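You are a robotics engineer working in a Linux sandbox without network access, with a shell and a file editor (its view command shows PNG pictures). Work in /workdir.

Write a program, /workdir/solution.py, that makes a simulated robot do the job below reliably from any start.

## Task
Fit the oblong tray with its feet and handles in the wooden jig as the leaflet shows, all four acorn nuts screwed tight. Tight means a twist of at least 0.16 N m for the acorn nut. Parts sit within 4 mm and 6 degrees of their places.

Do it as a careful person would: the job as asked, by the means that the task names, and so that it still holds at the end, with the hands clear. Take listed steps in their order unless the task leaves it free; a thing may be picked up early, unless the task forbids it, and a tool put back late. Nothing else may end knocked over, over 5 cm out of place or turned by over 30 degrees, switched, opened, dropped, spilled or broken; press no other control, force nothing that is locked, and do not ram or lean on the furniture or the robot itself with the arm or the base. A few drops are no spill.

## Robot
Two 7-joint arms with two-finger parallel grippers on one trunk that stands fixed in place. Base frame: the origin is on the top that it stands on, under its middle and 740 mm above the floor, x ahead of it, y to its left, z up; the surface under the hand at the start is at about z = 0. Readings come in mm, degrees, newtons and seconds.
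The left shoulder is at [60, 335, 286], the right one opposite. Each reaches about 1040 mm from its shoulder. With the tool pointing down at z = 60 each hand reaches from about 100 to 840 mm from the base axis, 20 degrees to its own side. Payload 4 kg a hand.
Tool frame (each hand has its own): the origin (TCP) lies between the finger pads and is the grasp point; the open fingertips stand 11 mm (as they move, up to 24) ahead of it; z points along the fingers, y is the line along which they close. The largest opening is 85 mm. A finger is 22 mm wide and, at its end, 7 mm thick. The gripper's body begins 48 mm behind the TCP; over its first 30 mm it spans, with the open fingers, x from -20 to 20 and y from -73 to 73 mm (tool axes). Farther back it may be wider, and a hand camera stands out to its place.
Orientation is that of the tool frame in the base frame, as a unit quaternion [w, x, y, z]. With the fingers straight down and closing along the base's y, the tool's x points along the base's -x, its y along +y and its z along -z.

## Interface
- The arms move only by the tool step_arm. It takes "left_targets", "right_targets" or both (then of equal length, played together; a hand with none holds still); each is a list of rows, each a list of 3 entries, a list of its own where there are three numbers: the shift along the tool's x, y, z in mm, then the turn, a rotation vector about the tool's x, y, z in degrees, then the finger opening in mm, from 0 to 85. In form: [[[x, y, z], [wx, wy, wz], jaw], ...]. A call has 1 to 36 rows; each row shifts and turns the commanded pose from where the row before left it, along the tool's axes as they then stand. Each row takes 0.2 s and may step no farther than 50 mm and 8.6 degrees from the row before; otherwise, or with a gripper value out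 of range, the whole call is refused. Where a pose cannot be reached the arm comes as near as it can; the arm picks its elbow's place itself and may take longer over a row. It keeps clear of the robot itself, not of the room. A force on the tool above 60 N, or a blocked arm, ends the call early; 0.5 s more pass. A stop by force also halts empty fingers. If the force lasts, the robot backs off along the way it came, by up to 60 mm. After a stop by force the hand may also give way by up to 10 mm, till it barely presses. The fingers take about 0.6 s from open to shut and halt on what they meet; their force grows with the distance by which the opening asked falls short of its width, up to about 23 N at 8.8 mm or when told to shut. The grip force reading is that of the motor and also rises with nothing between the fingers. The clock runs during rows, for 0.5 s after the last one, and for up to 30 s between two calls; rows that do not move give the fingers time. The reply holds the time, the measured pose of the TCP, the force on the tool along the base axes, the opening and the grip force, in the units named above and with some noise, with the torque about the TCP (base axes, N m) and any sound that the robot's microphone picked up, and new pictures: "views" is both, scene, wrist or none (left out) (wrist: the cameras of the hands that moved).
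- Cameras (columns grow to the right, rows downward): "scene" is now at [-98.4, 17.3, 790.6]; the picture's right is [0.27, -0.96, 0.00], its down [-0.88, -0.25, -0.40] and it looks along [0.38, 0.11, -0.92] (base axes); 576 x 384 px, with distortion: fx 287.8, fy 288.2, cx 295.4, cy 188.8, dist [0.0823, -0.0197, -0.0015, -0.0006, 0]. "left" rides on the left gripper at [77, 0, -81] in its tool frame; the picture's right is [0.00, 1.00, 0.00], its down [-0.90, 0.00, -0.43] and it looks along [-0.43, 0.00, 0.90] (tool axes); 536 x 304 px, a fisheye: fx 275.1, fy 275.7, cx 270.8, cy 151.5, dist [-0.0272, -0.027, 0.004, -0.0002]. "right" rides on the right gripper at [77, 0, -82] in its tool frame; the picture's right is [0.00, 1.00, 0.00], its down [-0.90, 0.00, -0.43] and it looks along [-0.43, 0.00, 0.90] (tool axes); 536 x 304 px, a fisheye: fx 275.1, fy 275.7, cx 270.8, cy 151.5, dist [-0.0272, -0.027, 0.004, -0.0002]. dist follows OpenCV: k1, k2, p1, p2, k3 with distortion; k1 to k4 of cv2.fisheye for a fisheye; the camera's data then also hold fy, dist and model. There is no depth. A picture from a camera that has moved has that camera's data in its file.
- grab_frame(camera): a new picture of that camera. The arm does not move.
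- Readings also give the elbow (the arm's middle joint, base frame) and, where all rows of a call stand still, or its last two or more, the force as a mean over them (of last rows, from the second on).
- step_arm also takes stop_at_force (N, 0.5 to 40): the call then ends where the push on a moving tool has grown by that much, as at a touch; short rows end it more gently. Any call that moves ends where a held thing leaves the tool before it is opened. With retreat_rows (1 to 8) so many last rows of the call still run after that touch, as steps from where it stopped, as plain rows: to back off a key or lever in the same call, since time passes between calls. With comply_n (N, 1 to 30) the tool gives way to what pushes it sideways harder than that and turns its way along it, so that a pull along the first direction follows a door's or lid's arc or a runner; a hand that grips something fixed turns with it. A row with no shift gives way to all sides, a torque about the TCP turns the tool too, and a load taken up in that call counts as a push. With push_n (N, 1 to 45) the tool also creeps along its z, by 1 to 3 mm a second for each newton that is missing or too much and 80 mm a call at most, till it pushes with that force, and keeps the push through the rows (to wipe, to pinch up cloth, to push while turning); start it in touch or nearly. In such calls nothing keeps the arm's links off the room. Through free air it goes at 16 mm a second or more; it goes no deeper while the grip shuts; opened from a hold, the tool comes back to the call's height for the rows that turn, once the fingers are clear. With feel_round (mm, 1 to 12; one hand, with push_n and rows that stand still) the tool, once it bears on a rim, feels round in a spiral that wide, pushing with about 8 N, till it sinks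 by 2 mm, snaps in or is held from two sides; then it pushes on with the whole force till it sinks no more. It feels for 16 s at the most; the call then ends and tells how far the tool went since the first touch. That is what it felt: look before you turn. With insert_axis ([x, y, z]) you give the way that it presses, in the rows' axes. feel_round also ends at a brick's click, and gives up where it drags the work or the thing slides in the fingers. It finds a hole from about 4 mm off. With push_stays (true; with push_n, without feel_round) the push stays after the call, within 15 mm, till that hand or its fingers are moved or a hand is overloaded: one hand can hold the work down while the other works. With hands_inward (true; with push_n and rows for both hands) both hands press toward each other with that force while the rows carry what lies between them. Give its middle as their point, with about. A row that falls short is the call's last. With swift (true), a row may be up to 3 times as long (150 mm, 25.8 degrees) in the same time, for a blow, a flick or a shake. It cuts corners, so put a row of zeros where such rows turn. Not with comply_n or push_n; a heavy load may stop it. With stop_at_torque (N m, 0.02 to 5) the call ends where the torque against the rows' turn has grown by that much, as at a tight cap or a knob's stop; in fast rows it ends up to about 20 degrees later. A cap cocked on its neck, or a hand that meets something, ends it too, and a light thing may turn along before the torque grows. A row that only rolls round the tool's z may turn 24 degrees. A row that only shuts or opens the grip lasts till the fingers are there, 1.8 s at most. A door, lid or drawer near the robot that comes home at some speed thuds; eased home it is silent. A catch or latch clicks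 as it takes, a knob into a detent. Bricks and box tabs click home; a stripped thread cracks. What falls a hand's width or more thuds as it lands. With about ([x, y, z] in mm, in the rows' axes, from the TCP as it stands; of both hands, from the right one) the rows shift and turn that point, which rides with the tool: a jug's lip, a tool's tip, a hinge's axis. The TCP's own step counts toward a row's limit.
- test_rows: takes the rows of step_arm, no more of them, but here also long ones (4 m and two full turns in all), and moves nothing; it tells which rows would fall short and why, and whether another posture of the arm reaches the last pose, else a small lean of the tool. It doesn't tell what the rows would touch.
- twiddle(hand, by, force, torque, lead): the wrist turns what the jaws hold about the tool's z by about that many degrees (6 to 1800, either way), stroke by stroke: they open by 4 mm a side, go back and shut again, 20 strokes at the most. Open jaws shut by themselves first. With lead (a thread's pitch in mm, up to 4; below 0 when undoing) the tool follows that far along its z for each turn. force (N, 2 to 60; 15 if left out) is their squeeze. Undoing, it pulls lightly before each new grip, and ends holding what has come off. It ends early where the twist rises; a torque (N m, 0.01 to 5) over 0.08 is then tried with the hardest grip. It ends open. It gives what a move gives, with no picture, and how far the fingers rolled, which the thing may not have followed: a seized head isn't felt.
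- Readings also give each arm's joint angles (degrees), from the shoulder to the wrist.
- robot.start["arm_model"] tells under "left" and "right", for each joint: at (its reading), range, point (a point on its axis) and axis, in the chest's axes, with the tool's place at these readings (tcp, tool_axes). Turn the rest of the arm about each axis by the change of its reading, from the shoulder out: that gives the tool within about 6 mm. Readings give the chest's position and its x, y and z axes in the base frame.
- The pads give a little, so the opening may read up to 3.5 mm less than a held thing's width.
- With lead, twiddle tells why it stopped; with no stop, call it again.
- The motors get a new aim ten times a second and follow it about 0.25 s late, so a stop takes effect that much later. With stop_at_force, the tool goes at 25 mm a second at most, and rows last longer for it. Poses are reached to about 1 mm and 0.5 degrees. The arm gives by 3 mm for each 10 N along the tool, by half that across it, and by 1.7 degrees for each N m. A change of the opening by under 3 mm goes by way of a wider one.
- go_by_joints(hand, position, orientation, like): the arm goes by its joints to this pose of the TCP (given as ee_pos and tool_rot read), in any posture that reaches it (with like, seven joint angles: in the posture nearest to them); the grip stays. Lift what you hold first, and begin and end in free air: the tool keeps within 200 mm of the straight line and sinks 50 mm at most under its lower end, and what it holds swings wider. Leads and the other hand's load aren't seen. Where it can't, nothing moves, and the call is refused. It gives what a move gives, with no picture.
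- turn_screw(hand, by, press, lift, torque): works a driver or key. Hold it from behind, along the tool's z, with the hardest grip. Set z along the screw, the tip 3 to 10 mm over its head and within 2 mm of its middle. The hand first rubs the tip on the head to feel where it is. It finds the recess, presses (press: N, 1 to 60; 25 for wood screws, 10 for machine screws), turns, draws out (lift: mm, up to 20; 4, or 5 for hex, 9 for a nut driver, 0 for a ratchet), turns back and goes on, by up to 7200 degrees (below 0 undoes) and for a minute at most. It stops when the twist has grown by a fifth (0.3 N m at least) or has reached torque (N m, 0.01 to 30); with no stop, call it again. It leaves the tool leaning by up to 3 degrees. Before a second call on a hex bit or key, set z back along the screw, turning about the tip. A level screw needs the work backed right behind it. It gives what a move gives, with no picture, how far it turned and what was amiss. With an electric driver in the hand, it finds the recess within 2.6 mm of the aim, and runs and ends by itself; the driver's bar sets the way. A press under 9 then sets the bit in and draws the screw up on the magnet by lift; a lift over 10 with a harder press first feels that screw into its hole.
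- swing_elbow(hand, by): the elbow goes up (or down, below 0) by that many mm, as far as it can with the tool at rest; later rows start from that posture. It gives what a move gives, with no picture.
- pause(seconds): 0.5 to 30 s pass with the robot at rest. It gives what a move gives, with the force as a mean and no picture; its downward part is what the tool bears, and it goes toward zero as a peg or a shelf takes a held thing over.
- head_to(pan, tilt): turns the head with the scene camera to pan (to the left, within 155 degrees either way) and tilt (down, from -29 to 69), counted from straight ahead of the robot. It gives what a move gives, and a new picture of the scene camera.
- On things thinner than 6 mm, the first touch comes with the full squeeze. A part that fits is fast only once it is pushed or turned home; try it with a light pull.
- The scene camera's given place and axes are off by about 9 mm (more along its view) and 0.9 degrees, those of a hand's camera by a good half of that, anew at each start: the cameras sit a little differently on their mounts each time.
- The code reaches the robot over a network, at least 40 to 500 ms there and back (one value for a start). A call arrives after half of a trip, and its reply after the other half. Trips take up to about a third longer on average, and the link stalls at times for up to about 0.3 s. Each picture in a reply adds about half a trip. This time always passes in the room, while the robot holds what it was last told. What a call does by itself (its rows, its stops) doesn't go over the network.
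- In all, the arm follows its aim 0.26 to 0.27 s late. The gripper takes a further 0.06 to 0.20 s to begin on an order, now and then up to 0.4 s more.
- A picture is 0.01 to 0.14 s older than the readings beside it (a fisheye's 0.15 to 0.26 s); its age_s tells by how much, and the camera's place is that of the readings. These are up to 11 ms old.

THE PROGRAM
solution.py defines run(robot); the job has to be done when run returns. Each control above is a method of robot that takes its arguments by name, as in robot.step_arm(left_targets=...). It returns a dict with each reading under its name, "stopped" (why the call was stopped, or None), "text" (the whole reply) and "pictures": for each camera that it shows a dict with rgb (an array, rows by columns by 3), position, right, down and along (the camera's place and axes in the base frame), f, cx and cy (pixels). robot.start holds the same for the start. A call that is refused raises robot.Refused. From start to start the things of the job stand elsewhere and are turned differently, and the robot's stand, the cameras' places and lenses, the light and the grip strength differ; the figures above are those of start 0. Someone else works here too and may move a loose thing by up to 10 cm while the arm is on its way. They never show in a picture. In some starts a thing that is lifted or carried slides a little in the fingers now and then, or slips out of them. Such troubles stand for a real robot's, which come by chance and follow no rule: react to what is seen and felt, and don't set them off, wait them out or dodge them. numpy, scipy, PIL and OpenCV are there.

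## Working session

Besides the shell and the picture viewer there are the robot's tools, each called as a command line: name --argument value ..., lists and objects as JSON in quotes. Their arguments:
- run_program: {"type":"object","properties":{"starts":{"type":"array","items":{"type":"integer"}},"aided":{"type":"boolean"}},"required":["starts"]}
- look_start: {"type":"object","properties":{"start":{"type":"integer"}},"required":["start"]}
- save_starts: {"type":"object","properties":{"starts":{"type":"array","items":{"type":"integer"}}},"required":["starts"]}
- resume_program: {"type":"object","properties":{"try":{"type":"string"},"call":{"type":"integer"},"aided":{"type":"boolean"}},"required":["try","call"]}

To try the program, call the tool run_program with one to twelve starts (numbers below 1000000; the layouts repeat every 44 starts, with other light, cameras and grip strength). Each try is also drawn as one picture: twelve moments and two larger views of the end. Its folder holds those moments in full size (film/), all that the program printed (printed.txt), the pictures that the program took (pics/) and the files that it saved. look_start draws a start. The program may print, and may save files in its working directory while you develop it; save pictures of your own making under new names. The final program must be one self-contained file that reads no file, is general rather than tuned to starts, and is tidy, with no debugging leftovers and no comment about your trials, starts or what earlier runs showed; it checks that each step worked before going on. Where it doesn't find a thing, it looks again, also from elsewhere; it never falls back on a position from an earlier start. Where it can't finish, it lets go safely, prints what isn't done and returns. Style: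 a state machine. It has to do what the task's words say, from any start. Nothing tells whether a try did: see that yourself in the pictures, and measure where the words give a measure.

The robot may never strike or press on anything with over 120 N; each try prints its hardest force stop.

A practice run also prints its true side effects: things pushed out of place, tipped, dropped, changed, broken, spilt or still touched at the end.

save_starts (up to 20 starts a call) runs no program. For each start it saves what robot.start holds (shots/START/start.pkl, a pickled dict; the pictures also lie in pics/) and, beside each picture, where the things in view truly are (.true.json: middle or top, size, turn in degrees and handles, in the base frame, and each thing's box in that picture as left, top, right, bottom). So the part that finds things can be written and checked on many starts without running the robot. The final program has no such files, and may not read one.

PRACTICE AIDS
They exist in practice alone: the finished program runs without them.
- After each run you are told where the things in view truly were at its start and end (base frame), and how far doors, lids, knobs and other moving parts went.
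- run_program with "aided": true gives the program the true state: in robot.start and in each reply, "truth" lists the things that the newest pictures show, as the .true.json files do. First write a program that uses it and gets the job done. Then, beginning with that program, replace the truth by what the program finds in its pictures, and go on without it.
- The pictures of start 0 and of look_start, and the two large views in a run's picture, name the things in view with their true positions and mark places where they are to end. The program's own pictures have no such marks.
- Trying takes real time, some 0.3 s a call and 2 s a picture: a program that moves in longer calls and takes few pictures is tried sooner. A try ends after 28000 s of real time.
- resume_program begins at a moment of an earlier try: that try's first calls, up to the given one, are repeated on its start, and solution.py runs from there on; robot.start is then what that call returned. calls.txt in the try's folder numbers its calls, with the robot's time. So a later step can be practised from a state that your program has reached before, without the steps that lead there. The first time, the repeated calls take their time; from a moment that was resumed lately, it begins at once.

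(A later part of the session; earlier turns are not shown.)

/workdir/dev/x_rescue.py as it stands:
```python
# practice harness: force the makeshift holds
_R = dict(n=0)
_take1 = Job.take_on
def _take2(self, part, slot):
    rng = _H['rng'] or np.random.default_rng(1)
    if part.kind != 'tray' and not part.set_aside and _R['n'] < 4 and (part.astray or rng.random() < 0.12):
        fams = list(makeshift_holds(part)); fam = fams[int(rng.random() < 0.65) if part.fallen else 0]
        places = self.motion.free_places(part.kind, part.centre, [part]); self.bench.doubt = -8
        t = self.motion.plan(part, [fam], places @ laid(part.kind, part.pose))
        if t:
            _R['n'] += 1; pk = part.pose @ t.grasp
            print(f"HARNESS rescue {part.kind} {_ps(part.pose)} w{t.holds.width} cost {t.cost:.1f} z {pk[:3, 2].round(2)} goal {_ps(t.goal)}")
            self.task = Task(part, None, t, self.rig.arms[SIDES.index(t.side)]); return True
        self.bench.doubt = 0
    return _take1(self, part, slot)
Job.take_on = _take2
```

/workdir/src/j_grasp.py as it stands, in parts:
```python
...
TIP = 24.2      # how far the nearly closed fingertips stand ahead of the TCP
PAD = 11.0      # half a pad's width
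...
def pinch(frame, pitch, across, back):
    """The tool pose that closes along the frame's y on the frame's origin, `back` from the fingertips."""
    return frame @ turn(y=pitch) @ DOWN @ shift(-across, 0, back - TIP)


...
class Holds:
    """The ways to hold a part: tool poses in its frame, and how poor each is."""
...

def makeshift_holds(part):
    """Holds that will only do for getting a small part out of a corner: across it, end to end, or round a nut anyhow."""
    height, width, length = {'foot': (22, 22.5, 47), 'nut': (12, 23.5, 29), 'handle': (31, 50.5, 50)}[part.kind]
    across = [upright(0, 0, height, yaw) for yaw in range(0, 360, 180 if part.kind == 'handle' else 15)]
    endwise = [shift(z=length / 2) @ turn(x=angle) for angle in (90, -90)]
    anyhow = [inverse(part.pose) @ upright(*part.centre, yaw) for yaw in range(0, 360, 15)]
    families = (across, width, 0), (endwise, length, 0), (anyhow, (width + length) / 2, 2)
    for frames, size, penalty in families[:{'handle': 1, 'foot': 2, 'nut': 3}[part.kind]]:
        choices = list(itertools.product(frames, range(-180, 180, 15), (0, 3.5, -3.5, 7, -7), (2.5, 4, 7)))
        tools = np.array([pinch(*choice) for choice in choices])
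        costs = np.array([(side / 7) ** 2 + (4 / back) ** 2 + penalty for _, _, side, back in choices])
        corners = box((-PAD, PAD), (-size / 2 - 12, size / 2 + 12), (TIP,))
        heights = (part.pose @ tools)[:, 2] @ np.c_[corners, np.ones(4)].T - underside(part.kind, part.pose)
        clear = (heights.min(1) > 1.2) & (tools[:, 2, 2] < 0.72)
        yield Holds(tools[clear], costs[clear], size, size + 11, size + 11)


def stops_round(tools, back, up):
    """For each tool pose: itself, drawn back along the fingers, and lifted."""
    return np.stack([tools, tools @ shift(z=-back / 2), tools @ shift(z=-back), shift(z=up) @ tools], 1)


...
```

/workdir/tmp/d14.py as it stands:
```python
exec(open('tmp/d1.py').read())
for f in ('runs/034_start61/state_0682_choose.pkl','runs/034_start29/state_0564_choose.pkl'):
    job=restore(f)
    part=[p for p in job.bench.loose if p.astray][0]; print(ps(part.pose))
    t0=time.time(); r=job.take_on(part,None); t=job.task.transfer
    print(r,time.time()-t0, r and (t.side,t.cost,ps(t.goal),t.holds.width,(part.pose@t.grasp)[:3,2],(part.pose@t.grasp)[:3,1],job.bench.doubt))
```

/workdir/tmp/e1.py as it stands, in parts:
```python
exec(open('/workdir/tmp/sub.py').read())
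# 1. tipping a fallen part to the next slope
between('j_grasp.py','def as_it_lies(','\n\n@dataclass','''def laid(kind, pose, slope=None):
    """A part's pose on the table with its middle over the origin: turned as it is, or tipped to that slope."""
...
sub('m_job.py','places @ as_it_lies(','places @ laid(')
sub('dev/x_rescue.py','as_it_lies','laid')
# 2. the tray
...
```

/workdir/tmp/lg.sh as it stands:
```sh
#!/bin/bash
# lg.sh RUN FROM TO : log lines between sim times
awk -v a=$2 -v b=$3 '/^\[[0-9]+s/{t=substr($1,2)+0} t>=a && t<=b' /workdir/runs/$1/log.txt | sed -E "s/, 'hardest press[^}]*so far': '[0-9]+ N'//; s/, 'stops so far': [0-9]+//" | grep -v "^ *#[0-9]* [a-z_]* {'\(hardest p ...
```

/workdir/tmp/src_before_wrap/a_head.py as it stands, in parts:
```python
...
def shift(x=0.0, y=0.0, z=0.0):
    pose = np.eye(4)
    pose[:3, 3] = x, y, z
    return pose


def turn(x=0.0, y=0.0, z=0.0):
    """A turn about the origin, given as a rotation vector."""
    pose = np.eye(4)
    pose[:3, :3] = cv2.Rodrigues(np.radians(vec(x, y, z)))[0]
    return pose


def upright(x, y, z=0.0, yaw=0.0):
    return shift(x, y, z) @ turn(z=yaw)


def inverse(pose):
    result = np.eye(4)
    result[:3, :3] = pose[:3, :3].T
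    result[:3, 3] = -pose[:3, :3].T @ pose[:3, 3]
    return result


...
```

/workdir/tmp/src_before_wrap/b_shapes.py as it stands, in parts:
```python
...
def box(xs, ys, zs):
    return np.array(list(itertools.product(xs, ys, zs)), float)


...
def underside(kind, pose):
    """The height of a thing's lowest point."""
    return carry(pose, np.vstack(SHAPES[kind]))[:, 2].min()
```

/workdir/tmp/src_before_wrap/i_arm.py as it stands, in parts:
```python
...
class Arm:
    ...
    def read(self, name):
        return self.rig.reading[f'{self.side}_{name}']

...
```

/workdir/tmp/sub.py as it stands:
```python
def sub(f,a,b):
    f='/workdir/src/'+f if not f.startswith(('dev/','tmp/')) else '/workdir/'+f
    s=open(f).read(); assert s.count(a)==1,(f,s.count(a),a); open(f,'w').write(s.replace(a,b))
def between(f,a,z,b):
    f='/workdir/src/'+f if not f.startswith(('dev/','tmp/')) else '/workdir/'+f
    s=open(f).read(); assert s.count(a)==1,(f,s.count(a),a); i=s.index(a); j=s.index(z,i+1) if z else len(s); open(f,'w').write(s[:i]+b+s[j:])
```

```bash
cd /workdir; python3 - <<'E'
exec(open('/workdir/tmp/sub.py').read())
between('j_grasp.py','def makeshift_holds(part):','def stops_round','''def makeshift_pinches(part):
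    """Where else a small part can be pinched: frames on it, its width there, and how poor a hold that is."""
    if part.kind == 'handle':   # across its bow, or by an end of its plate
        yield [upright(0, 0, 31, yaw) for yaw in (0, 180)], 50.5, 0
        yield [shift(0, y, 1.5) @ turn(x=angle) for y in (50, -50) for angle in (90, -90)], 3, 1
        return
    height, width, length = {'foot': (22, 22.5, 47), 'nut': (12, 23.5, 29)}[part.kind]
    yield [upright(0, 0, height, yaw) for yaw in range(0, 360, 15)], width, 0
    yield [shift(z=length / 2) @ turn(x=angle) for angle in (90, -90)], length, 0
    if part.kind == 'nut':      # it is nearly a ball, so any way round will do
        yield [inverse(part.pose) @ upright(*part.centre, yaw) for yaw in range(0, 360, 15)], 26, 2


def makeshift_holds(part):
    """Holds with the very fingertips, which will only do for getting a small part out of a corner."""
    for frames, size, penalty in makeshift_pinches(part):
        choices = list(itertools.product(frames, range(-180, 180, 15), (0, 3.5, -3.5, 7, -7), (2.5, 4, 7)))
        tools = np.array([pinch(*choice) for choice in choices])
        costs = np.array([(side / 7) ** 2 + (4 / back) ** 2 + penalty for _, _, side, back in choices])
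        corners = box((-PAD, PAD), (-size / 2 - 12, size / 2 + 12), (TIP,))
        heights = (part.pose @ tools)[:, 2] @ np.c_[corners, np.ones(4)].T - underside(part.kind, part.pose)
        astride = (size > 20) | (np.abs(tools[:, 1, 3]) > 36)
        clear = (heights.min(1) > 1.2) & (tools[:, 2, 2] < 0.72) & astride
        yield Holds(tools[clear], costs[clear], size, size + 11, size + 11)


''')
sub('dev/x_rescue.py',"fam = fams[int(rng.random() < 0.65) if part.fallen else 0]","fam = fams[-1 if part.fallen and rng.random() < 0.75 else 0]")
sub('dev/x_rescue.py',"_R['n'] < 4 and (part.astray or rng.random() < 0.12)","_R['n'] < 3 and part.fallen and part.tries < 3")
E
sed -i 's/{.tray.: 0.0, .foot.: 0.2, .handle.: 0.4, .nut.: 0.3}/{"tray": 0.12, "foot": 0.12, "handle": 0.45, "nut": 0.3}/; s/_H\[.n.\] < 3/_H["n"] < 2/' dev/x_slip2.py; cat dev/x_slip2.py | sed -n 7p; python3 tmp/d14.py; python3 build.py dev dev/x_slip2.py dev/x_rescue.py "PATIENCE = 2900"
```

```text
    if arm.load and _S['state'] == 'carry' and _S['job'].task.slot and _H["n"] < 2 and rng.random() < {"tray": 0.12, "foot": 0.12, "handle": 0.45, "nut": 0.3}[arm.load.kind]:
[ 461.2  -200.36   10.2 ] yaw 153.86 tilt 95.50
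True 1.2662036418914795 ('right', np.float64(2.046134401040837), '[ 616.18 -305.11   10.24] yaw 108.86 tilt 95.50', 3, array([-0.09,  0.04, -1.  ]), array([ 0.89, -0.44, -0.1 ]), -8)
[484.4   53.69  49.12] yaw 126.18 tilt 50.04
True 4.8336710929870605 ('right', np.float64(5.054008686074925), '[368. 152.   0.] yaw 177.34 tilt 0.00', 26, array([ 0.48, -0.13, -0.87]), array([-0.26, -0.97, -0.  ]), -8)
2617 lines
```

run_program --starts '[66,67,68,69,70,71,72,73,88,90]' --aided true

```text
start 66: the program ran to its end; ended at 1394 s after 709 calls; force stops 0; side effects: none; picture: runs/036_start66/film.png
truly, at the start (base frame, mm): tray foot middle [424.0, -52.0, 24.0], turned 153.0 degrees; tray foot middle [382.0, 140.0, 24.0], turned 27.0 degrees; tray foot middle [235.0, -315.0, 24.0], turned 105.0 degrees; tray foot middle [172.0, -321.0, 24.0], turned -96.0 degrees; oblong tray middle [292.0, 363.0, 12.0], turned -63.0 degrees; tray handle middle [430.0, -386.0, 25.0], turned 83.0 degrees; tray handle middle [181.0, -401.0, 25.0], turned 69.0 degrees; acorn nut middle [92.0, -84.0, 15.0], turned -105.0 degrees; acorn nut middle [132.0, 54.0, 15.0], turned 177.0 degrees; acorn nut middle [330.0, -204.0, 15.0], turned -87.0 degrees; acorn nut middle [354.0, -300.0, 15.0], turned 4.0 degrees; leaflet middle [589.0, 38.0, 133.0], turned -85.0 degrees
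truly, at the end (base frame, mm): tray foot middle [332.0, -52.0, 35.0], turned -92.0 degrees; oblong tray middle [280.0, 50.0, 55.0], turned -90.0 degrees; tray handle middle [280.0, 151.0, 71.0], turned 90.0 degrees; tray handle middle [280.0, -52.0, 71.0], turned 90.0 degrees; acorn nut middle [332.0, 152.0, 64.0], turned -64.0 degrees; acorn nut middle [228.0, 152.0, 64.0], turned -170.0 degrees; acorn nut middle [228.0, -52.0, 64.0], turned -82.0 degrees; acorn nut middle [332.0, -52.0, 64.0], turned -44.0 degrees
@183s #120 HARNESS drop foot at (303.1 154.2 70.2 y13.4 t0.1) row 4/7 width 0.2
@183s #120 the foot has slipped out of the fingers
@196s #132 HARNESS rescue foot (283.5 140.6 29.4 y-165.4 t90.0) w47 cost 0.4 z [ 0.1 -0.2 -1. ] goal (452.3 -211.9 11.4 y149.6 t90.0)
@384s #259 the foot has slipped out of the fingers
@693s #462 the handle 2 does not go in
@1394s #709 the tray is fitted and its four nuts are tight
@1394s #709 END 1394s calls 709 looks 99 cpu 46 mishaps 3

start 67: the program ran to its end; ended at 1336 s after 600 calls; force stops 0; side effects: none; picture: runs/036_start67/film.png
truly, at the start (base frame, mm): tray foot middle [351.0, 114.0, 24.0], turned -120.0 degrees; tray foot middle [591.0, -133.0, 24.0], turned -86.0 degrees; tray foot middle [432.0, 128.0, 24.0], turned -170.0 degrees; tray foot middle [301.0, 97.0, 24.0], turned -167.0 degrees; oblong tray middle [877.0, 19.0, 12.0], turned -121.0 degrees; tray handle middle [226.0, -226.0, 25.0], turned 72.0 degrees; tray handle middle [207.0, 53.0, 25.0], turned -7.0 degrees; acorn nut middle [256.0, -46.0, 15.0], turned -24.0 degrees; acorn nut middle [630.0, 74.0, 15.0], turned -47.0 degrees; acorn nut middle [340.0, -239.0, 15.0], turned 68.0 degrees; acorn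 nut middle [382.0, -91.0, 15.0], turned 44.0 degrees; leaflet middle [641.0, -353.0, 133.0], turned -180.0 degrees
truly, at the end (base frame, mm): tray foot middle [448.0, -82.0, 35.0], turned 179.0 degrees; oblong tray middle [551.0, -31.0, 55.0], turned -180.0 degrees; tray handle middle [449.0, -31.0, 71.0], turned -180.0 degrees; tray handle middle [653.0, -31.0, 71.0], turned -180.0 degrees; acorn nut middle [448.0, 22.0, 64.0], turned -10.0 degrees; acorn nut middle [652.0, 22.0, 64.0], turned -27.0 degrees; acorn nut middle [448.0, -82.0, 64.0], turned -16.0 degrees; acorn nut middle [652.0, -82.0, 64.0], turned 75.0 degrees
@588s #359 HARNESS drop handle at (654.1 -28.9 75.2 y0.1 t0.1) row 27/27 width 0.2
@588s #359 the handle has slipped out of the fingers
@591s #362 the right arm was stopped on its way: stopped in row 3 (right hand): the held thing left the tool; the commanded pose is now the measured one
@1336s #600 the tray is fitted and its four nuts are tight
@1336s #600 END 1336s calls 600 looks 84 cpu 47 mishaps 2

start 68: the program ran to its end; ended at 1458 s after 632 calls; force stops 0; side effects: none; picture: runs/036_start68/film.png
truly, at the start (base frame, mm): tray foot middle [231.0, -164.0, 24.0], turned 20.0 degrees; tray foot middle [474.0, -8.0, 24.0], turned 2.0 degrees; tray foot middle [456.0, -340.0, 24.0], turned 167.0 degrees; tray foot middle [342.0, -458.0, 24.0], turned 26.0 degrees; oblong tray middle [382.0, 388.0, 12.0], turned 179.0 degrees; tray handle middle [489.0, -108.0, 25.0], turned -99.0 degrees; tray handle middle [390.0, -206.0, 25.0], turned 27.0 degrees; acorn nut middle [351.0, -324.0, 15.0], turned 82.0 degrees; acorn nut middle [283.0, -18.0, 15.0], turned 150.0 degrees; acorn nut middle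 [298.0, -193.0, 15.0], turned -128.0 degrees; acorn nut middle [283.0, -105.0, 15.0], turned 81.0 degrees; leaflet middle [705.0, 69.0, 133.0], turned -88.0 degrees
truly, at the end (base frame, mm): oblong tray middle [381.0, 50.0, 55.0], turned 90.0 degrees; tray handle middle [380.0, 152.0, 71.0], turned -89.0 degrees; tray handle middle [381.0, -51.0, 71.0], turned 90.0 degrees; acorn nut middle [432.0, -52.0, 64.0], turned 23.0 degrees; acorn nut middle [432.0, 152.0, 64.0], turned 50.0 degrees; acorn nut middle [328.0, -52.0, 64.0], turned -114.0 degrees; acorn nut middle [328.0, 152.0, 64.0], turned 57.0 degrees
@801s #450 HARNESS drop nut at (327.1 154.6 115.2 y-0.2 t0.2) row 12/13 width 0.0
@801s #450 the nut has slipped out of the fingers
@1304s #593 HARNESS drop nut at (430.5 -52.2 74.6 y-30.0 t0.1) row 11/11 width 0.0
@1304s #593 the nut has slipped out of the fingers
@1458s #632 the tray is fitted and its four nuts are tight
@1458s #632 END 1458s calls 632 looks 89 cpu 49 mishaps 2

start 69: the program ran to its end; ended at 1620 s after 731 calls; force stops 0; side effects: none; picture: runs/036_start69/film.png
truly, at the start (base frame, mm): tray foot middle [523.0, -75.0, 24.0], turned 26.0 degrees; tray foot middle [294.0, 130.0, 24.0], turned 66.0 degrees; tray foot middle [188.0, 152.0, 24.0], turned -14.0 degrees; tray foot middle [424.0, 185.0, 24.0], turned -112.0 degrees; oblong tray middle [895.0, 166.0, 12.0], turned 40.0 degrees; tray handle middle [364.0, -135.0, 25.0], turned -2.0 degrees; tray handle middle [335.0, -2.0, 25.0], turned 139.0 degrees; acorn nut middle [485.0, 149.0, 15.0], turned -126.0 degrees; acorn nut middle [424.0, -69.0, 15.0], turned 111.0 degrees; acorn nut middle [212.0, 77.0, 15.0], turned 67.0 degrees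; acorn nut middle [211.0, -25.0, 15.0], turned 68.0 degrees; leaflet middle [628.0, -289.0, 133.0], turned -174.0 degrees
truly, at the end (base frame, mm): tray foot middle [702.0, 72.0, 35.0], turned -92.0 degrees; tray foot middle [498.0, 72.0, 35.0], turned 89.0 degrees; tray foot middle [498.0, -32.0, 35.0], turned -90.0 degrees; oblong tray middle [601.0, 20.0, 55.0], turned 0.0 degrees; tray handle middle [498.0, 19.0, 71.0], turned 0.0 degrees; tray handle middle [703.0, 19.0, 71.0], turned 0.0 degrees; acorn nut middle [702.0, 72.0, 64.0], turned -57.0 degrees; acorn nut middle [702.0, -32.0, 64.0], turned -8.0 degrees; acorn nut middle [498.0, 72.0, 64.0], turned -14.0 degrees; acorn nut middle [498.0, -32.0, 64.0], turned -100.0 degrees
@173s #106 HARNESS drop foot at (677.7 45.7 67.4 y3.9 t0.1) row 7/9 width 0.1
@173s #106 the foot has slipped out of the fingers
@184s #117 HARNESS rescue foot (656.2 64.0 29.4 y-131.4 t90.0) w22.5 cost 0.6 z [-0.2 -0.2 -1. ] goal (295.5 -134.5 11.4 y-176.4 t90.0)
@311s #194 HARNESS drop foot at (645.6 10.9 68.5 y-0.5 t0.5) row 12/15 width 0.2
@311s #194 the foot has slipped out of the fingers
@1620s #731 the tray is fitted and its four nuts are tight
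@1620s #731 END 1620s calls 731 looks 102 cpu 53 mishaps 2

start 70: the program ran to its end; ended at 1861 s after 923 calls; force stops 0; side effects: none; picture: runs/036_start70/film.png
truly, at the start (base frame, mm): tray foot middle [192.0, 3.0, 24.0], turned 102.0 degrees; tray foot middle [330.0, -132.0, 24.0], turned -93.0 degrees; tray foot middle [381.0, -235.0, 24.0], turned 74.0 degrees; tray foot middle [145.0, -318.0, 24.0], turned -17.0 degrees; oblong tray middle [386.0, 373.0, 12.0], turned 167.0 degrees; tray handle middle [538.0, -131.0, 25.0], turned -36.0 degrees; tray handle middle [531.0, -362.0, 25.0], turned -163.0 degrees; acorn nut middle [472.0, 128.0, 15.0], turned 19.0 degrees; acorn nut middle [370.0, -375.0, 15.0], turned -37.0 degrees; acorn nut middle [213.0, -237.0, 15.0], turned -177.0 degrees; acorn nut middle [386.0, -124.0, 15.0], turned 141.0 degrees; leaflet middle [705.0, 40.0, 133.0], turned -87.0 degrees
truly, at the end (base frame, mm): tray foot middle [328.0, -52.0, 35.0], turned 88.0 degrees; tray foot middle [432.0, -52.0, 35.0], turned -2.0 degrees; oblong tray middle [380.0, 51.0, 55.0], turned 90.0 degrees; tray handle middle [381.0, 153.0, 71.0], turned -90.0 degrees; tray handle middle [380.0, -51.0, 71.0], turned -90.0 degrees; acorn nut middle [432.0, 152.0, 64.0], turned 21.0 degrees; acorn nut middle [432.0, -52.0, 64.0], turned -31.0 degrees; acorn nut middle [328.0, -52.0, 64.0], turned -178.0 degrees; acorn nut middle [328.0, 152.0, 64.0], turned -86.0 degrees
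@119s #79 the left camera has not got the measure of the jig
@236s #158 the left camera has not got the measure of the jig
@352s #236 the left camera has not got the measure of the jig
@469s #315 the left camera has not got the measure of the jig
@1082s #670 HARNESS drop handle at (376.5 152.9 72.4 y90.4 t0.3) row 12/12 width 0.0
@1082s #670 the handle has slipped out of the fingers
@1861s #923 the tray is fitted and its four nuts are tight
@1861s #923 END 1861s calls 923 looks 153 cpu 57 mishaps 5

start 71: the program ran to its end; ended at 1325 s after 638 calls; force stops 0; side effects: none; picture: runs/036_start71/film.png
truly, at the start (base frame, mm): tray foot middle [420.0, -117.0, 24.0], turned 90.0 degrees; tray foot middle [69.0, 32.0, 24.0], turned 93.0 degrees; tray foot middle [205.0, 112.0, 24.0], turned -165.0 degrees; tray foot middle [464.0, 82.0, 24.0], turned -74.0 degrees; oblong tray middle [366.0, 451.0, 12.0], turned -82.0 degrees; tray handle middle [537.0, -280.0, 25.0], turned -69.0 degrees; tray handle middle [91.0, -173.0, 25.0], turned 33.0 degrees; acorn nut middle [207.0, 39.0, 15.0], turned 16.0 degrees; acorn nut middle [474.0, -26.0, 15.0], turned 137.0 degrees; acorn nut middle [251.0, -140.0, 15.0], turned -39.0 degrees; acorn nut middle [212.0, -37.0, 15.0], turned 4.0 degrees; leaflet middle [655.0, 165.0, 133.0], turned -93.0 degrees
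truly, at the end (base frame, mm): tray foot middle [382.0, 48.0, 35.0], turned 89.0 degrees; tray foot middle [278.0, 48.0, 35.0], turned 89.0 degrees; tray foot middle [278.0, 252.0, 35.0], turned 179.0 degrees; tray foot middle [382.0, 252.0, 35.0], turned -91.0 degrees; oblong tray middle [329.0, 151.0, 55.0], turned -90.0 degrees; tray handle middle [330.0, 48.0, 71.0], turned -90.0 degrees; tray handle middle [329.0, 252.0, 71.0], turned -90.0 degrees; acorn nut middle [278.0, 252.0, 64.0], turned 33.0 degrees; acorn nut middle [382.0, 252.0, 64.0], turned 145.0 degrees; acorn nut middle [382.0, 48.0, 64.0], turned -66.0 degrees; acorn nut middle [278.0, 48.0, 64.0], turned -21.0 degrees
@307s #203 HARNESS drop foot at (412.6 -51.8 65.9 y1.3 t0.3) row 4/8 width 0.0
@307s #203 the foot has slipped out of the fingers
@539s #345 HARNESS drop handle at (337.4 201.4 112.9 y-134.4 t0.5) row 29/36 width 0.0
@539s #345 the handle has slipped out of the fingers
@1325s #638 the tray is fitted and its four nuts are tight
@1325s #638 END 1325s calls 638 looks 91 cpu 44 mishaps 2

start 72: the program ran to its end; ended at 1665 s after 679 calls; force stops 0; side effects: none; picture: runs/036_start72/film.png
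truly, at the start (base frame, mm): tray foot middle [265.0, -18.0, 24.0], turned 25.0 degrees; tray foot middle [491.0, -64.0, 24.0], turned -149.0 degrees; tray foot middle [311.0, -265.0, 24.0], turned -116.0 degrees; tray foot middle [185.0, -487.0, 24.0], turned 133.0 degrees; oblong tray middle [380.0, 321.0, 12.0], turned 91.0 degrees; tray handle middle [439.0, -228.0, 25.0], turned -101.0 degrees; tray handle middle [162.0, -286.0, 25.0], turned 174.0 degrees; acorn nut middle [554.0, -362.0, 15.0], turned 37.0 degrees; acorn nut middle [181.0, -125.0, 15.0], turned -16.0 degrees; acorn nut middle [276.0, -337.0, 15.0], turned 76.0 degrees; acorn nut middle [361.0, -356.0, 15.0], turned 113.0 degrees; leaflet middle [700.0, 46.0, 133.0], turned -89.0 degrees
truly, at the end (base frame, mm): tray foot middle [328.0, -102.0, 35.0], turned -92.0 degrees; tray foot middle [432.0, -102.0, 35.0], turned 88.0 degrees; oblong tray middle [379.0, 0.0, 55.0], turned 90.0 degrees; tray handle middle [380.0, 102.0, 71.0], turned -90.0 degrees; tray handle middle [379.0, -102.0, 71.0], turned 90.0 degrees; acorn nut middle [432.0, -102.0, 64.0], turned 17.0 degrees; acorn nut middle [328.0, 102.0, 64.0], turned -42.0 degrees; acorn nut middle [328.0, -102.0, 64.0], turned 111.0 degrees; acorn nut middle [432.0, 102.0, 64.0], turned 60.0 degrees
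@373s #214 HARNESS drop foot at (294.0 -450.5 70.4 y57.1 t0.1) row 5/16 width 0.0
@373s #214 the foot has slipped out of the fingers
@427s #245 HARNESS drop foot at (434.8 -140.6 66.4 y87.3 t0.2) row 11/13 width 0.0
@427s #245 the foot has slipped out of the fingers
@1664s #679 the tray is fitted and its four nuts are tight
@1664s #679 END 1664s calls 679 looks 87 cpu 43 mishaps 2

start 73: the program ran to its end; ended at 1380 s after 639 calls; force stops 0; side effects: none; picture: runs/036_start73/film.png
truly, at the start (base frame, mm): tray foot middle [421.0, 33.0, 24.0], turned 28.0 degrees; tray foot middle [126.0, 70.0, 24.0], turned -176.0 degrees; tray foot middle [329.0, 115.0, 24.0], turned -52.0 degrees; tray foot middle [330.0, -56.0, 24.0], turned -19.0 degrees; oblong tray middle [890.0, 82.0, 12.0], turned -64.0 degrees; tray handle middle [375.0, -107.0, 25.0], turned -86.0 degrees; tray handle middle [246.0, -88.0, 25.0], turned -140.0 degrees; acorn nut middle [544.0, 169.0, 15.0], turned 25.0 degrees; acorn nut middle [278.0, 7.0, 15.0], turned -84.0 degrees; acorn nut middle [191.0, 180.0, 15.0], turned -160.0 degrees; acorn nut middle [278.0, 130.0, 15.0], turned 141.0 degrees; leaflet middle [725.0, -222.0, 133.0], turned -177.0 degrees
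truly, at the end (base frame, mm): tray foot middle [498.0, -32.0, 35.0], turned -90.0 degrees; oblong tray middle [601.0, 20.0, 55.0], turned 180.0 degrees; tray handle middle [701.0, 20.0, 71.0], turned 180.0 degrees; tray handle middle [499.0, 20.0, 71.0], turned 180.0 degrees; acorn nut middle [702.0, 72.0, 64.0], turned -1.0 degrees; acorn nut middle [702.0, -32.0, 64.0], turned -127.0 degrees; acorn nut middle [498.0, -32.0, 64.0], turned -180.0 degrees; acorn nut middle [498.0, 72.0, 64.0], turned 79.0 degrees
@285s #202 the tray is not where it was
@674s #386 HARNESS drop nut at (631.7 2.4 114.1 y-76.1 t0.3) row 14/17 width 0.0
@674s #386 the nut has slipped out of the fingers
@728s #419 HARNESS rescue nut (605.6 11.2 57.6 y77.0 t89.0) w26 cost 2.4 z [-0.1 -0.2 -1. ] goal (396.7 -182.1 11.7 y77.0 t89.0)
@1380s #639 the tray is fitted and its four nuts are tight
@1380s #639 END 1380s calls 639 looks 94 cpu 69 mishaps 2

start 88: the program ran to its end; ended at 1579 s after 782 calls; force stops 0; side effects: none; picture: runs/036_start88/film.png
truly, at the start (base frame, mm): tray foot middle [242.0, 104.0, 24.0], turned -92.0 degrees; tray foot middle [261.0, 17.0, 24.0], turned 95.0 degrees; tray foot middle [348.0, -113.0, 24.0], turned -56.0 degrees; tray foot middle [526.0, -305.0, 24.0], turned 172.0 degrees; oblong tray middle [326.0, 377.0, 12.0], turned 25.0 degrees; tray handle middle [105.0, -205.0, 25.0], turned -114.0 degrees; tray handle middle [208.0, -333.0, 25.0], turned 89.0 degrees; acorn nut middle [520.0, -188.0, 15.0], turned -7.0 degrees; acorn nut middle [257.0, -146.0, 15.0], turned 94.0 degrees; acorn nut middle [532.0, -20.0, 15.0], turned -94.0 degrees; acorn nut middle [516.0, -109.0, 15.0], turned -133.0 degrees;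 leaflet middle [717.0, 136.0, 133.0], turned -88.0 degrees
truly, at the end (base frame, mm): tray foot middle [328.0, -52.0, 35.0], turned -92.0 degrees; tray foot middle [432.0, -52.0, 35.0], turned 178.0 degrees; oblong tray middle [380.0, 51.0, 55.0], turned 90.0 degrees; tray handle middle [380.0, 152.0, 71.0], turned 90.0 degrees; tray handle middle [381.0, -52.0, 71.0], turned 91.0 degrees; acorn nut middle [432.0, -52.0, 64.0], turned 2.0 degrees; acorn nut middle [328.0, -52.0, 64.0], turned 101.0 degrees; acorn nut middle [328.0, 152.0, 64.0], turned -89.0 degrees; acorn nut middle [432.0, 152.0, 64.0], turned -13.0 degrees
@251s #160 the fingers have met something beside the foot
@708s #400 HARNESS drop nut at (429.0 151.5 78.2 y30.0 t0.1) row 11/11 width 0.2
@708s #400 the nut has slipped out of the fingers
@762s #430 HARNESS rescue nut (432.2 88.8 57.6 y-172.9 t89.0) w26 cost 2.4 z [-0.2 -0.1 -1. ] goal (414.4 -198.2 11.7 y-172.9 t89.0)
@1064s #567 HARNESS drop nut at (330.7 -47.1 112.7 y0.2 t0.3) row 6/7 width 0.0
@1064s #567 the nut has slipped out of the fingers
@1126s #604 the fingers have missed the nut
@1151s #620 HARNESS rescue nut (368.6 22.3 57.6 y-114.7 t89.0) w23.5 cost 0.5 z [ 0.1  0.2 -1. ] goal (317.6 -195.0 11.7 y-159.7 t89.0)
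@1579s #782 the tray is fitted and its four nuts are tight
@1579s #782 END 1579s calls 782 looks 115 cpu 74 mishaps 4

start 90: the program ran to its end; ended at 1400 s after 680 calls; force stops 0; side effects: none; picture: runs/036_start90/film.png
truly, at the start (base frame, mm): tray foot middle [148.0, -340.0, 24.0], turned 157.0 degrees; tray foot middle [154.0, -173.0, 24.0], turned 108.0 degrees; tray foot middle [352.0, -308.0, 24.0], turned -38.0 degrees; tray foot middle [271.0, -131.0, 24.0], turned -45.0 degrees; oblong tray middle [385.0, 423.0, 12.0], turned -41.0 degrees; tray handle middle [496.0, -40.0, 25.0], turned -24.0 degrees; tray handle middle [459.0, -187.0, 25.0], turned -65.0 degrees; acorn nut middle [279.0, -207.0, 15.0], turned -19.0 degrees; acorn nut middle [421.0, -381.0, 15.0], turned 85.0 degrees; acorn nut middle [212.0, -231.0, 15.0], turned 91.0 degrees; acorn nut middle [217.0, -289.0, 15.0], turned 84.0 degrees; leaflet middle [696.0, 60.0, 133.0], turned -88.0 degrees
truly, at the end (base frame, mm): tray foot middle [328.0, -52.0, 35.0], turned 180.0 degrees; tray foot middle [432.0, -52.0, 35.0], turned 88.0 degrees; oblong tray middle [380.0, 50.0, 55.0], turned -90.0 degrees; tray handle middle [379.0, 152.0, 71.0], turned 90.0 degrees; tray handle middle [381.0, -52.0, 71.0], turned -90.0 degrees; acorn nut middle [328.0, 152.0, 64.0], turned 111.0 degrees; acorn nut middle [432.0, -52.0, 64.0], turned 92.0 degrees; acorn nut middle [432.0, 152.0, 64.0], turned 100.0 degrees; acorn nut middle [328.0, -52.0, 64.0], turned 95.0 degrees
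@180s #112 the foot has slipped out of the fingers
@625s #389 HARNESS drop handle at (386.1 142.2 116.3 y-97.6 t0.0) row 26/28 width 0.0
@625s #389 the handle has slipped out of the fingers
@720s #452 HARNESS drop handle at (380.5 151.0 75.4 y89.9 t0.4) row 9/9 width 0.1
@720s #452 the handle has slipped out of the fingers
@1400s #680 the tray is fitted and its four nuts are tight
@1400s #680 END 1400s calls 680 looks 96 cpu 51 mishaps 3
```

```bash
cd /workdir; bash tmp/lg.sh 036_start70 0 620 260 | grep -v "^ *stock\|^ *loose" | cut -c1-330 | head -60
```

```text
[0s #0 cpu1] survey
      fit search L0 jig (377.3 64.0 0.0 y88.9 t0.0) m0.99 s1.00 d[1.3 0.  0.  0.  0.  3.9]
      fit search L0 leaflet (701.4 50.3 0.0 y-88.5 t0.0) m0.88 s1.00 d[-2.6  2.3  0.   0.   0.   1.5]
[22s #7 cpu1] measure_jig
      fit search L1 jig (424.5 56.6 0.0 y89.0 t0.0) m0.14 s0.80 d[ 0.5  8.6  0.   0.   0.  -1. ]
      calibrate (424.5 56.6 0.0 y89.0 t0.0) -> (400.1 50.6 0.0 y89.8 t0.0) [18 12 32 17 24  5  8 15 37 37 25 35 31 42 44 36 99] {'scene': [4.14, -6.41, 0.09, 0.84, 0.64, -0.37], 'right': [-0.04, -9.52, -4.81, -0.11, 0.21, 0.19], 'left': [16.38, -11.14, -8.44, 
the left camera has not got the measure of the jig
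[119s #79 cpu3] recover
[119s #79 cpu3] survey
      fit search L17 jig (399.9 50.8 0.0 y89.4 t0.0) m0.97 s1.00 d[-0.1  2.8  0.   0.   0.   4.4]
      fit search L17 leaflet (732.0 37.7 0.0 y-87.7 t0.0) m0.76 s1.00 d[4.  5.7 0.  0.  0.  2.3]
[136s #86 cpu4] measure_jig
      fit search L18 jig (416.5 37.6 0.0 y74.2 t0.0) m0.10 s0.73 d[-7.5 -2.4  0.   0.   0.  -0.8]
      calibrate (416.5 37.6 0.0 y74.2 t0.0) -> (394.5 50.0 0.0 y83.8 t0.0) [17 18 22 14 16 16 24 26 22 11  8 17 22 15 13 16 44] {'scene': [3.88, -4.25, 0.06, 0.49, 0.65, 0.19], 'right': [2.15, -9.85, -8.83, -0.21, 0.3, -0.44], 'left': [13.54, -11.24, -16.66, -
the left camera has not got the measure of the jig
[236s #158 cpu6] recover
[236s #158 cpu6] survey
      fit search L34 jig (391.4 50.0 0.0 y88.7 t0.0) m0.98 s1.00 d[-0.6  2.   0.   0.   0.   3.7]
      fit search L34 leaflet (722.4 33.9 0.0 y-88.7 t0.0) m1.00 s1.00 d[2.4 1.9 0.  0.  0.  1.3]
[252s #165 cpu6] measure_jig
      fit search L35 jig (421.0 37.4 0.0 y68.3 t0.0) m0.11 s0.72 d[-3.  -2.6  0.   0.   0.  -6.7]
      calibrate (421.0 37.4 0.0 y68.3 t0.0) -> (411.5 41.4 0.0 y70.7 t0.0) [ 8  8  4  5  9  6 11  9  8  8  6  7  5 13  3  5 25] {'scene': [7.05, -11.05, -0.29, 1.59, 1.18, 0.32], 'right': [4.16, -5.2, -16.34, -0.09, 0.53, -0.38], 'left': [9.89, -4.38, -10.56, 
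the left camera has not got the measure of the jig
[352s #236 cpu8] recover
[352s #236 cpu8] survey
      fit search L51 jig (419.9 39.0 0.0 y88.7 t0.0) m0.99 s1.00 d[ 3.9 -1.   0.   0.   0.   3.7]
      fit search L51 leaflet (755.5 24.2 0.0 y-88.0 t0.0) m0.53 s0.97 d[3.5 8.2 0.  0.  0.  2. ]
[369s #243 cpu9] measure_jig
      calibrate (419.9 39.0 0.0 y88.7 t0.0) -> (401.9 51.0 0.0 y89.1 t0.0) [35 45 36 39 33 26 33 38 37 38 30 26 33 32 39 41 98] {'scene': [3.8, -7.85, 0.58, 0.83, 0.63, 0.07], 'right': [1.25, -9.54, -5.03, -0.14, -0.05, 0.72], 'left': [2.78, -7.85, 7.71, 0.26,
the left camera has not got the measure of the jig
[469s #315 cpu11] recover
[469s #315 cpu11] survey
      fit search L68 jig (401.9 50.8 0.0 y88.9 t0.0) m0.99 s1.00 d[1.9 2.8 0.  0.  0.  3.9]
      fit search L68 leaflet (733.7 35.1 0.0 y-88.2 t0.0) m0.71 s1.00 d[5.7 3.1 0.  0.  0.  1.8]
[487s #322 cpu12] measure_jig
      calibrate (401.9 50.8 0.0 y88.9 t0.0) -> (379.8 50.8 0.0 y90.0 t0.0) [96 90 98 88 90 94 83 91 96 96 99 97 96 95 95 97 98] {'scene': [4.39, -1.61, -5.06, 0.07, 0.6, -0.58], 'right': [-0.28, -9.62, -4.72, -0.15, 0.27, 0.12], 'left': [0.76, -7.43, 7.5, 0.33
      fit search L68 leaflet (708.8 39.1 0.0 y-87.3 t0.0) m1.00 s1.00 d[ 4.8 -0.9  0.   0.   0.   2.7] err[3.8 -0.9 -0.5 y-0.3 T0 z0]
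      fit measure_jig L69 leaflet (709.0 41.1 0.0 y-86.8 t0.0) m0.78 s0.22 d[0.3 2.  0.  0.  0.  0.6] err[4.0 1.1 -0.5 y0.2 T0 z0]
      fit search L68 tray (387.5 370.4 0.0 y167.1 t0.0) m0.99 s1.00 d[3.5 2.4 0.  0.  0.  2.1] err[1.5 -2.6 -0.4 y0.1 T0 z0]
      spot L68 handle q0.15 (526 -359 0) err[-4.7 3.2 -0.7 y-0.7 T0 z0] | handle q0.16 (533 -130 0) err[-5.4 1.5 -0.7 y-1.6 T0 z0] | foot q0.19 (143 -310 0) err[-2.0 7.6 -0.5 y-12.9 T0 z0] | nut q0.21 (384 -233 0) err[-2.1 -109.1 -0.5 y0.0 T0 z0] | foot q0.16 
      leaflet (709.0 41.1 0.0 y-86.8 t0.0) wall (817.0 41.2 0.0 y-90.0 t0.0)
[591s #395 cpu26] choose
[591s #395 cpu26] take_stock
[591s #395 cpu26] study
      fit search L85 tray (385.6 373.3 0.0 y166.8 t0.0) m0.79 s0.98 d[ 1.6 -2.7  0.   0.   0.   1.8] err[-0.4 0.3 -0.4 y-0.2 T0 z0]
      fit search L86 tray (386.6 374.0 0.0 y167.2 t0.0) m0.80 s0.97 d[ 2.6 -2.   0.   0.   0.  -2.8] err[0.6 1.0 -0.4 y0.2 T0 z0]
      fit examine_tray L85 tray (386.3 373.8 0.0 y167.2 t0.0) m0.83 s0.97 d[ 0.1 -0.   0.   0.   0.  -0. ] err[0.3 0.8 -0.4 y0.2 T0 z0]
      examine_tray L[85, 86] -> tray (386.3 373.8 0.0 y167.2 t0.0) q0.84 err[0.3 0.8 -0.4 y0.2 T0 z0]
      spot L85 nut q0.00 (474 129 0) err[1.6 0.5 -0.5 y0.0 T0 z0]
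      spot L86 
```

```bash
cd /workdir; cat src/d_view.py src/f_find.py; cat tmp/looks.py
```

```text
# ---------------------------------------------------------------- pictures

TABLE_WOOD = vec(120, 91, 71)


class Lens:
    """A camera at the moment of a picture; `mount` is the twist that corrects its given place."""

    def __init__(self, picture, mount=np.zeros(6)):
        left, _, right = np.linalg.svd(np.array([picture[k] for k in ('right', 'down', 'along')], float).T)
        given = shift(*picture['position'])
        given[:3, :3] = left @ right
        self.pose = given @ shift(*mount[:3]) @ turn(*mount[3:])
        self.focal = vec(picture['f'], picture.get('fy', picture['f']))
        self.centre = vec(picture['cx'], picture['cy'])
        self.dist = np.r_[picture.get('dist', []), np.zeros(5)]
        self.fisheye = picture.get('model') == 'fisheye'
        self.height, self.width = picture['rgb'].shape[:2]

    def project(self, points):
        local = (np.asarray(points, float) - self.pose[:3, 3]) @ self.pose[:3, :3]
        k = self.dist
        if self.fisheye:
            radius = np.hypot(local[..., 0], local[..., 1]) + 1e-9
            angle = np.minimum(np.arctan2(radius, local[..., 2]), 1.4)
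            square = angle ** 2
            bent = angle * (1 + square * (k[0] + square * (k[1] + square * (k[2] + square * k[3]))))
            return local[..., :2] * (bent / radius)[..., None] * self.focal + self.centre
        depth = np.maximum(local[..., 2], np.hypot(local[..., 0], local[..., 1]) / 2 + 1e-9)
        x, y = local[..., 0] / depth, local[..., 1] / depth
        square = x * x + y * y
        gain = 1 + square * (k[0] + square * (k[1] + square * k[4]))
        bent = np.stack([x * gain + 2 * k[2] * x * y + k[3] * (square + 2 * x * x),
                         y * gain + 2 * k[3] * x * y + k[2] * (square + 2 * y * y)], -1)
        return bent * self.focal + self.centre

    def rays(self, pixels):
        flat = (np.asarray(pixels, float) - self.centre) / self.focal
        bent = np.linalg.norm(flat, axis=-1) + 1e-12
        k = self.dist
        terms = k[:4] if self.fisheye else k[[0, 1, 4]]
        plain = bent
        for _ in range(12):
            plain = bent / (1 + sum(term * plain ** (2 * n + 2) for n, term in enumerate(terms)))
        angle = plain if self.fisheye else np.arctan(plain)
        local = np.concatenate([flat * (np.sin(angle) / bent)[..., None], np.cos(angle)[..., None]], -1)
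        return local @ self.pose[:3, :3].T

    def on_level(self, pixels, z):
        """Where the pixels' rays meet the level plane at height z."""
        rays = self.rays(pixels)
        return self.pose[:3, 3] + rays * ((z - self.pose[2, 3]) / np.minimum(rays[..., 2], -1e-3))[..., None]


def ramp(values, start, end):
    return np.clip((values - start) / (end - start), 0, 1)


def table_colour(picture):
    """The colour of the table's wood: the reddest of the common colours in front of the robot."""
    colours = cv2.blur(picture['rgb'].astype(np.float32), (3, 3))[::3, ::3] + 1
    rows, columns = np.indices(colours.shape[:2]) * 3
    ground = Lens(picture).on_level(np.stack([columns, rows], -1), 0)
    hues = colours[..., 1:] / colours[..., :2]
    brown = (np.all((hues > 0.6) & (hues < 0.92), -1) & (colours[..., 0] > 45)
             & np.all(np.abs(ground[..., :2] - (350, 0)) < 480, -1))
    if np.count_nonzero(brown) < 100:
        return TABLE_WOOD
    colours, hues = colours[brown], hues[brown]
    near = hues[:, 0] < np.percentile(hues[:, 0], 15) + 0.05
    for _ in range(6):
        near = np.all(np.abs(hues - np.median(hues[near], 0)) < 0.05, 1)
    return colours[near].mean(0)


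class View:
    """A picture, with its colours judged against the table's and with the robot masked out."""

    def __init__(self, picture, camera, balls, blocks):
        self.picture, self.camera = picture, camera
        self.smooth = cv2.GaussianBlur((picture['rgb'] * (TABLE_WOOD / camera.wood)).astype(np.float32), (0, 0), 0.6)
        self.contrasts = {}
        self.refocus()
        lens = self.lens
        hidden = np.zeros(self.smooth.shape[:2], np.uint8)
        if lens.fisheye:
            hidden[:] = 1
            cv2.circle(hidden, tuple(int(c) for c in lens.centre), int(0.97 * lens.focal[0]), 0, -1)
        sight = unit(balls[:, :3] - place(lens.pose))
        across = unit(np.cross(sight, (0.1, 0.2, 1.0)))
        angles = np.linspace(0, 2 * np.pi, 12, endpoint=False)[:, None]
        rims = balls[:, None, :3] + balls[:, None, 3:] * (across[:, None] * np.cos(angles)
                                                          + np.cross(sight, across)[:, None] * np.sin(angles))
        for points in list(rims[sight @ lens.pose[:3, 2] > 0.35]) + blocks:
            cv2.fillConvexPoly(hidden, cv2.convexHull(np.round(lens.project(points)).astype(np.int32)), 1)
        self.clear = cv2.dilate(hidden, np.ones((3, 3), np.uint8)) == 0
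        self.clear[[0, 1, -2, -1]] = self.clear[:, [0, 1, -2, -1]] = False

    def refocus(self):
        self.lens = Lens(self.picture, self.camera.mount)

    @cached_property
    def tones(self):
        """How much greener, bluer and lighter than the table each pixel is, as logarithms."""
        logs = np.log((self.smooth + 4) / (TABLE_WOOD + 4).astype(np.float32))
        return logs[..., 1] - logs[..., 0], logs[..., 2] - logs[..., 1], logs[..., 1]

    def likeness(self, stuff):
        """From 0 to 1 for each pixel: how much it looks like that stuff."""
        green, blue, light = self.tones
        if stuff == 'wood':
            return ramp(np.abs(green), 0.12, 0.07) * ramp(np.abs(blue), 0.16, 0.09)
        if stuff == 'pine':
            return ramp(green, 0.14, 0.09) * ramp(blue, -0.05, -0.11) * ramp(blue, -0.4, -0.3) * ramp(light, -0.1, 0.15)
        if stuff == 'steel':
            return ramp(green, 0.07, 0.13)
        if stuff == 'paper':
            return ramp(green, 0.08, 0.15) * ramp(light, 0.1, 0.45)
        if stuff == 'glare':
            return ramp(green, 0.06, 0.14) * ramp(light, 0.3, 0.5)
        if stuff == 'speck':
            return ramp(np.hypot(np.maximum(green, 0), np.minimum(blue, 0)), 0.1, 0.26)
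        if stuff == 'bare brass':
            return ramp(blue, -0.38, -0.58)
        return ramp(blue, -0.22, -0.46)     # brass

    def share_round(self, image, size):
        """The image's mean over the clear pixels in a square round each pixel."""
        clear = self.clear.astype(np.float32)
        return cv2.blur(image * clear, (size, size)) / (cv2.blur(clear, (size, size)) + 0.01)

    @cached_property
    def washed_out(self):
        return (self.picture['rgb'].min(-1) > 235).astype(np.float32)

    def contrast(self, kind):
        """An image that is higher on that kind of thing than around it."""
        group = kind if kind in ('jig', 'tray', 'holes', 'leaflet') else 'part'
        if group not in self.contrasts:
            green, blue, light = self.tones
            if group == 'jig':
                image = self.smooth.mean(-1) / 80 * (1 - self.likeness('steel'))
            elif group == 'tray':
                image = np.maximum(ramp(green - blue, 0.08, 0.25), self.likeness('steel'))
            elif group == 'holes':
                image = ramp(green, 0.03, 0.2) + 0.6 * light
            elif group == 'leaflet':
                image = self.likeness('paper')
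            else:
                off_tray = ramp(self.share_round(self.likeness('steel'), int(self.lens.focal[0] / 3)), 0.4, 0.25)
                image = np.maximum(self.likeness('brass'), self.likeness('glare') * off_tray)
            self.contrasts[group] = image
        return self.contrasts[group]

    def sharpness(self, point):
        """Pixels for each mm at that point."""
        return self.lens.focal[0] / np.linalg.norm(point - place(self.lens.pose))

    def sample(self, image, points):
        """The image at the points' pixels; 0 where they aren't to be seen."""
        pixels = self.lens.project(points).astype(np.float32)
        return cv2.remap((image * self.clear).astype(np.float32), pixels[..., 0], pixels[..., 1], cv2.INTER_LINEAR)


@dataclass
class Camera:
    wood: np.ndarray
    mount: np.ndarray = field(default_factory=lambda: np.zeros(6))


# ---------------------------------------------------------------- finding the large things

CELL = 8.0
FLOOR_PLAN = np.stack(np.meshgrid(np.arange(-400, 1400, CELL), np.arange(-1000, 1000, CELL), indexing='ij'), -1)
BORDER = 36     # cells
FLAT = vec(20, 20, 0, 0, 0, 6)      # the slack of a thing that rests on a level surface


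def frame_points(half_x, half_y, z, count=9):
    steps = np.linspace(-1, 1, count)
    return np.vstack([box(half_x * steps, (-half_y, half_y), (z,)), box((-half_x, half_x), half_y * steps[1:-1], (z,))])


# What each thing looks like: kinds of stuff, and the points where each shows.
LOOKS = {
    'jig': [('pine', frame_points(125, 70, JIG_TOP)), ('pine', frame_points(70, 35, JIG_TOP, 5)),
            ('wood', frame_points(152, 97, JIG_TOP))],
    'tray': [('steel', oval(136, 86, 20, 32)), ('steel', oval(90, 50, 20, 16)), ('wood', oval(168, 118, 20, 32))],
    'leaflet': [('paper', sheet_points(np.linspace(-170, 170, 7), (70, 130, 190, 250))),
                ('paper', np.vstack([sheet_points(np.linspace(-196, 196, 9), (12,)),
                                     sheet_points((-196, 196), (70, 130))])),
                ('wood', box(np.linspace(-196, 196, 9), (-112,), (0,))),
                ('wood', np.vstack([sheet_points((-228, 228), (12, 70)), box((-240, 240), (-90, -50), (0,))]))],
}


def floor_plan(view, image, z):
    return view.sample(image, np.dstack([FLOOR_PLAN, np.full(FLOOR_PLAN.shape[:2], z)]))


def cells_near(centre, radius):
    return np.linalg.norm(FLOOR_PLAN - centre[:2], axis=-1) < radius


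def plan_value(plan, points):
    cells = np.round((np.asarray(points)[..., :2] - FLOOR_PLAN[0, 0]) / CELL)
    cells = np.clip(cells, 0, vec(*plan.shape) - 1).astype(int)
    return plan[cells[..., 0], cells[..., 1]]


def find_table(view):
    """For each cell of the floor plan, how far it lies inside the edge of the table that the robot stands on."""
    wood = (floor_plan(view, view.likeness('wood'), 0) > 0.5).astype(np.uint8)
    _, patches = cv2.connectedComponents(cv2.morphologyEx(wood, cv2.MORPH_OPEN, np.ones((4, 4), np.uint8)))
    ours = np.isin(patches, patches[cells_near(vec(300, 0), 560)]) & (patches > 0)
    top = np.zeros_like(wood)
    cv2.fillConvexPoly(top, cv2.convexHull(np.argwhere(ours)[:, ::-1].astype(np.int32)), 1)
    top[[0, -1]] = top[:, [0, -1]] = 0
    return cv2.distanceTransform(top, cv2.DIST_L2, 5) * CELL


def search(view, kind, allowed):
    """Where, among the allowed cells, the view looks most like that thing standing on the table; None if nowhere."""
    plans = {(stuff, z): np.pad(floor_plan(view, view.likeness(stuff) - 0.4, z), BORDER) + 0.4
             for stuff, z in {(stuff, z) for stuff, points in LOOKS[kind] for z in points[:, 2]}}
    (top, left), (bottom, right) = np.argwhere(allowed).min(0), np.argwhere(allowed).max(0) + 1
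    best, pose = 0.15, None
    for yaw in range(0, 360 if kind == 'leaflet' else 180, 5):
        scores = allowed[top:bottom, left:right].astype(np.float32)
        for stuff, points in LOOKS[kind]:
            cells = np.round(carry(turn(z=yaw), points)[:, :2] / CELL).astype(int) + BORDER
            scores *= sum(plans[stuff, z][top + i:bottom + i, left + j:right + j]
                          for (i, j), z in zip(cells, points[:, 2])) / len(points)
        scores = cv2.blur(scores, (3, 3))
        row, column = np.unravel_index(np.argmax(scores), scores.shape)
        if scores[row, column] > best:
            best, pose = scores[row, column], upright(*FLOOR_PLAN[top + row, left + column], 0, yaw)
    if pose is None:
        return None
    return fit(kind, pose, [view], FLAT, (14, 8, 5, 3, 2, 1.5) if view.lens.fisheye else (6, 4, 3, 2, 1.5))


def find_wall(view, jig, leaflet):
    """The table's edge behind the leaflet, where the wall stands: a pose whose y points into the wall."""
    yaw = yaw_of(jig) + 90 * round(wrapped(yaw_of(leaflet) - yaw_of(jig)) / 90)
    along = upright(*place(leaflet), yaw)
    depths = np.arange(40, 400, 4.0)
    points = carry(along, np.stack(np.meshgrid(np.arange(-800, 800, 8.0), depths, [0.0]), -1)[:, :, 0])
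    wood = view.sample(view.likeness('wood'), points)
    other = view.sample(1 - view.likeness('wood'), points)
    edge = along @ shift(y=depths[2:-2][np.argmax(np.sum(wood[:-4] * other[4:], 1))])
    return edge @ shift(y=max(0, np.max(carry(inverse(edge), list(SHOULDER.values()))[:, 1]) + 75))


def behind_leaflet(leaflet, eye, points):
    """Whether the leaflet hides the points from the eye."""
    sheet = inverse(leaflet @ SHEET)
    eye, points = carry(sheet, eye), carry(sheet, points)
    share = eye[1] / (eye[1] - points[..., 1] + 1e-9)
    crossing = eye + (points - eye) * share[..., None]
    return ((share > 0) & (share < 1.02) & np.all(np.abs(crossing[..., [0, 2]]) < SHEET_HALF + 12, -1)
            | (np.abs(points[..., 0]) < SHEET_HALF[0] + 12) & (points[..., 1] > 0) & (points[..., 2] > -SHEET_HALF[1]))
exec(open('dev/load.py').read())
import sys
cols=int(sys.argv[1]); sc=float(sys.argv[2]); ims=[]
for a in sys.argv[3:]:
    r,n=a.split(':')
    for k in n.split(','):
        for j in (range(int(k.split('-')[0]),int(k.split('-')[1])+1) if '-' in k else [int(k)]):
            v=look(r,j); im=(255*(v.picture['rgb'][...,::-1]/255.)**0.8).astype(np.uint8).copy(); cv2.putText(im,f"{r} L{j} {v.d['state']} {v.d['name']}",(5,15),0,0.5,(0,255,0)); ims.append(im)
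mont(ims,'tmp/m.png',cols,sc)
```

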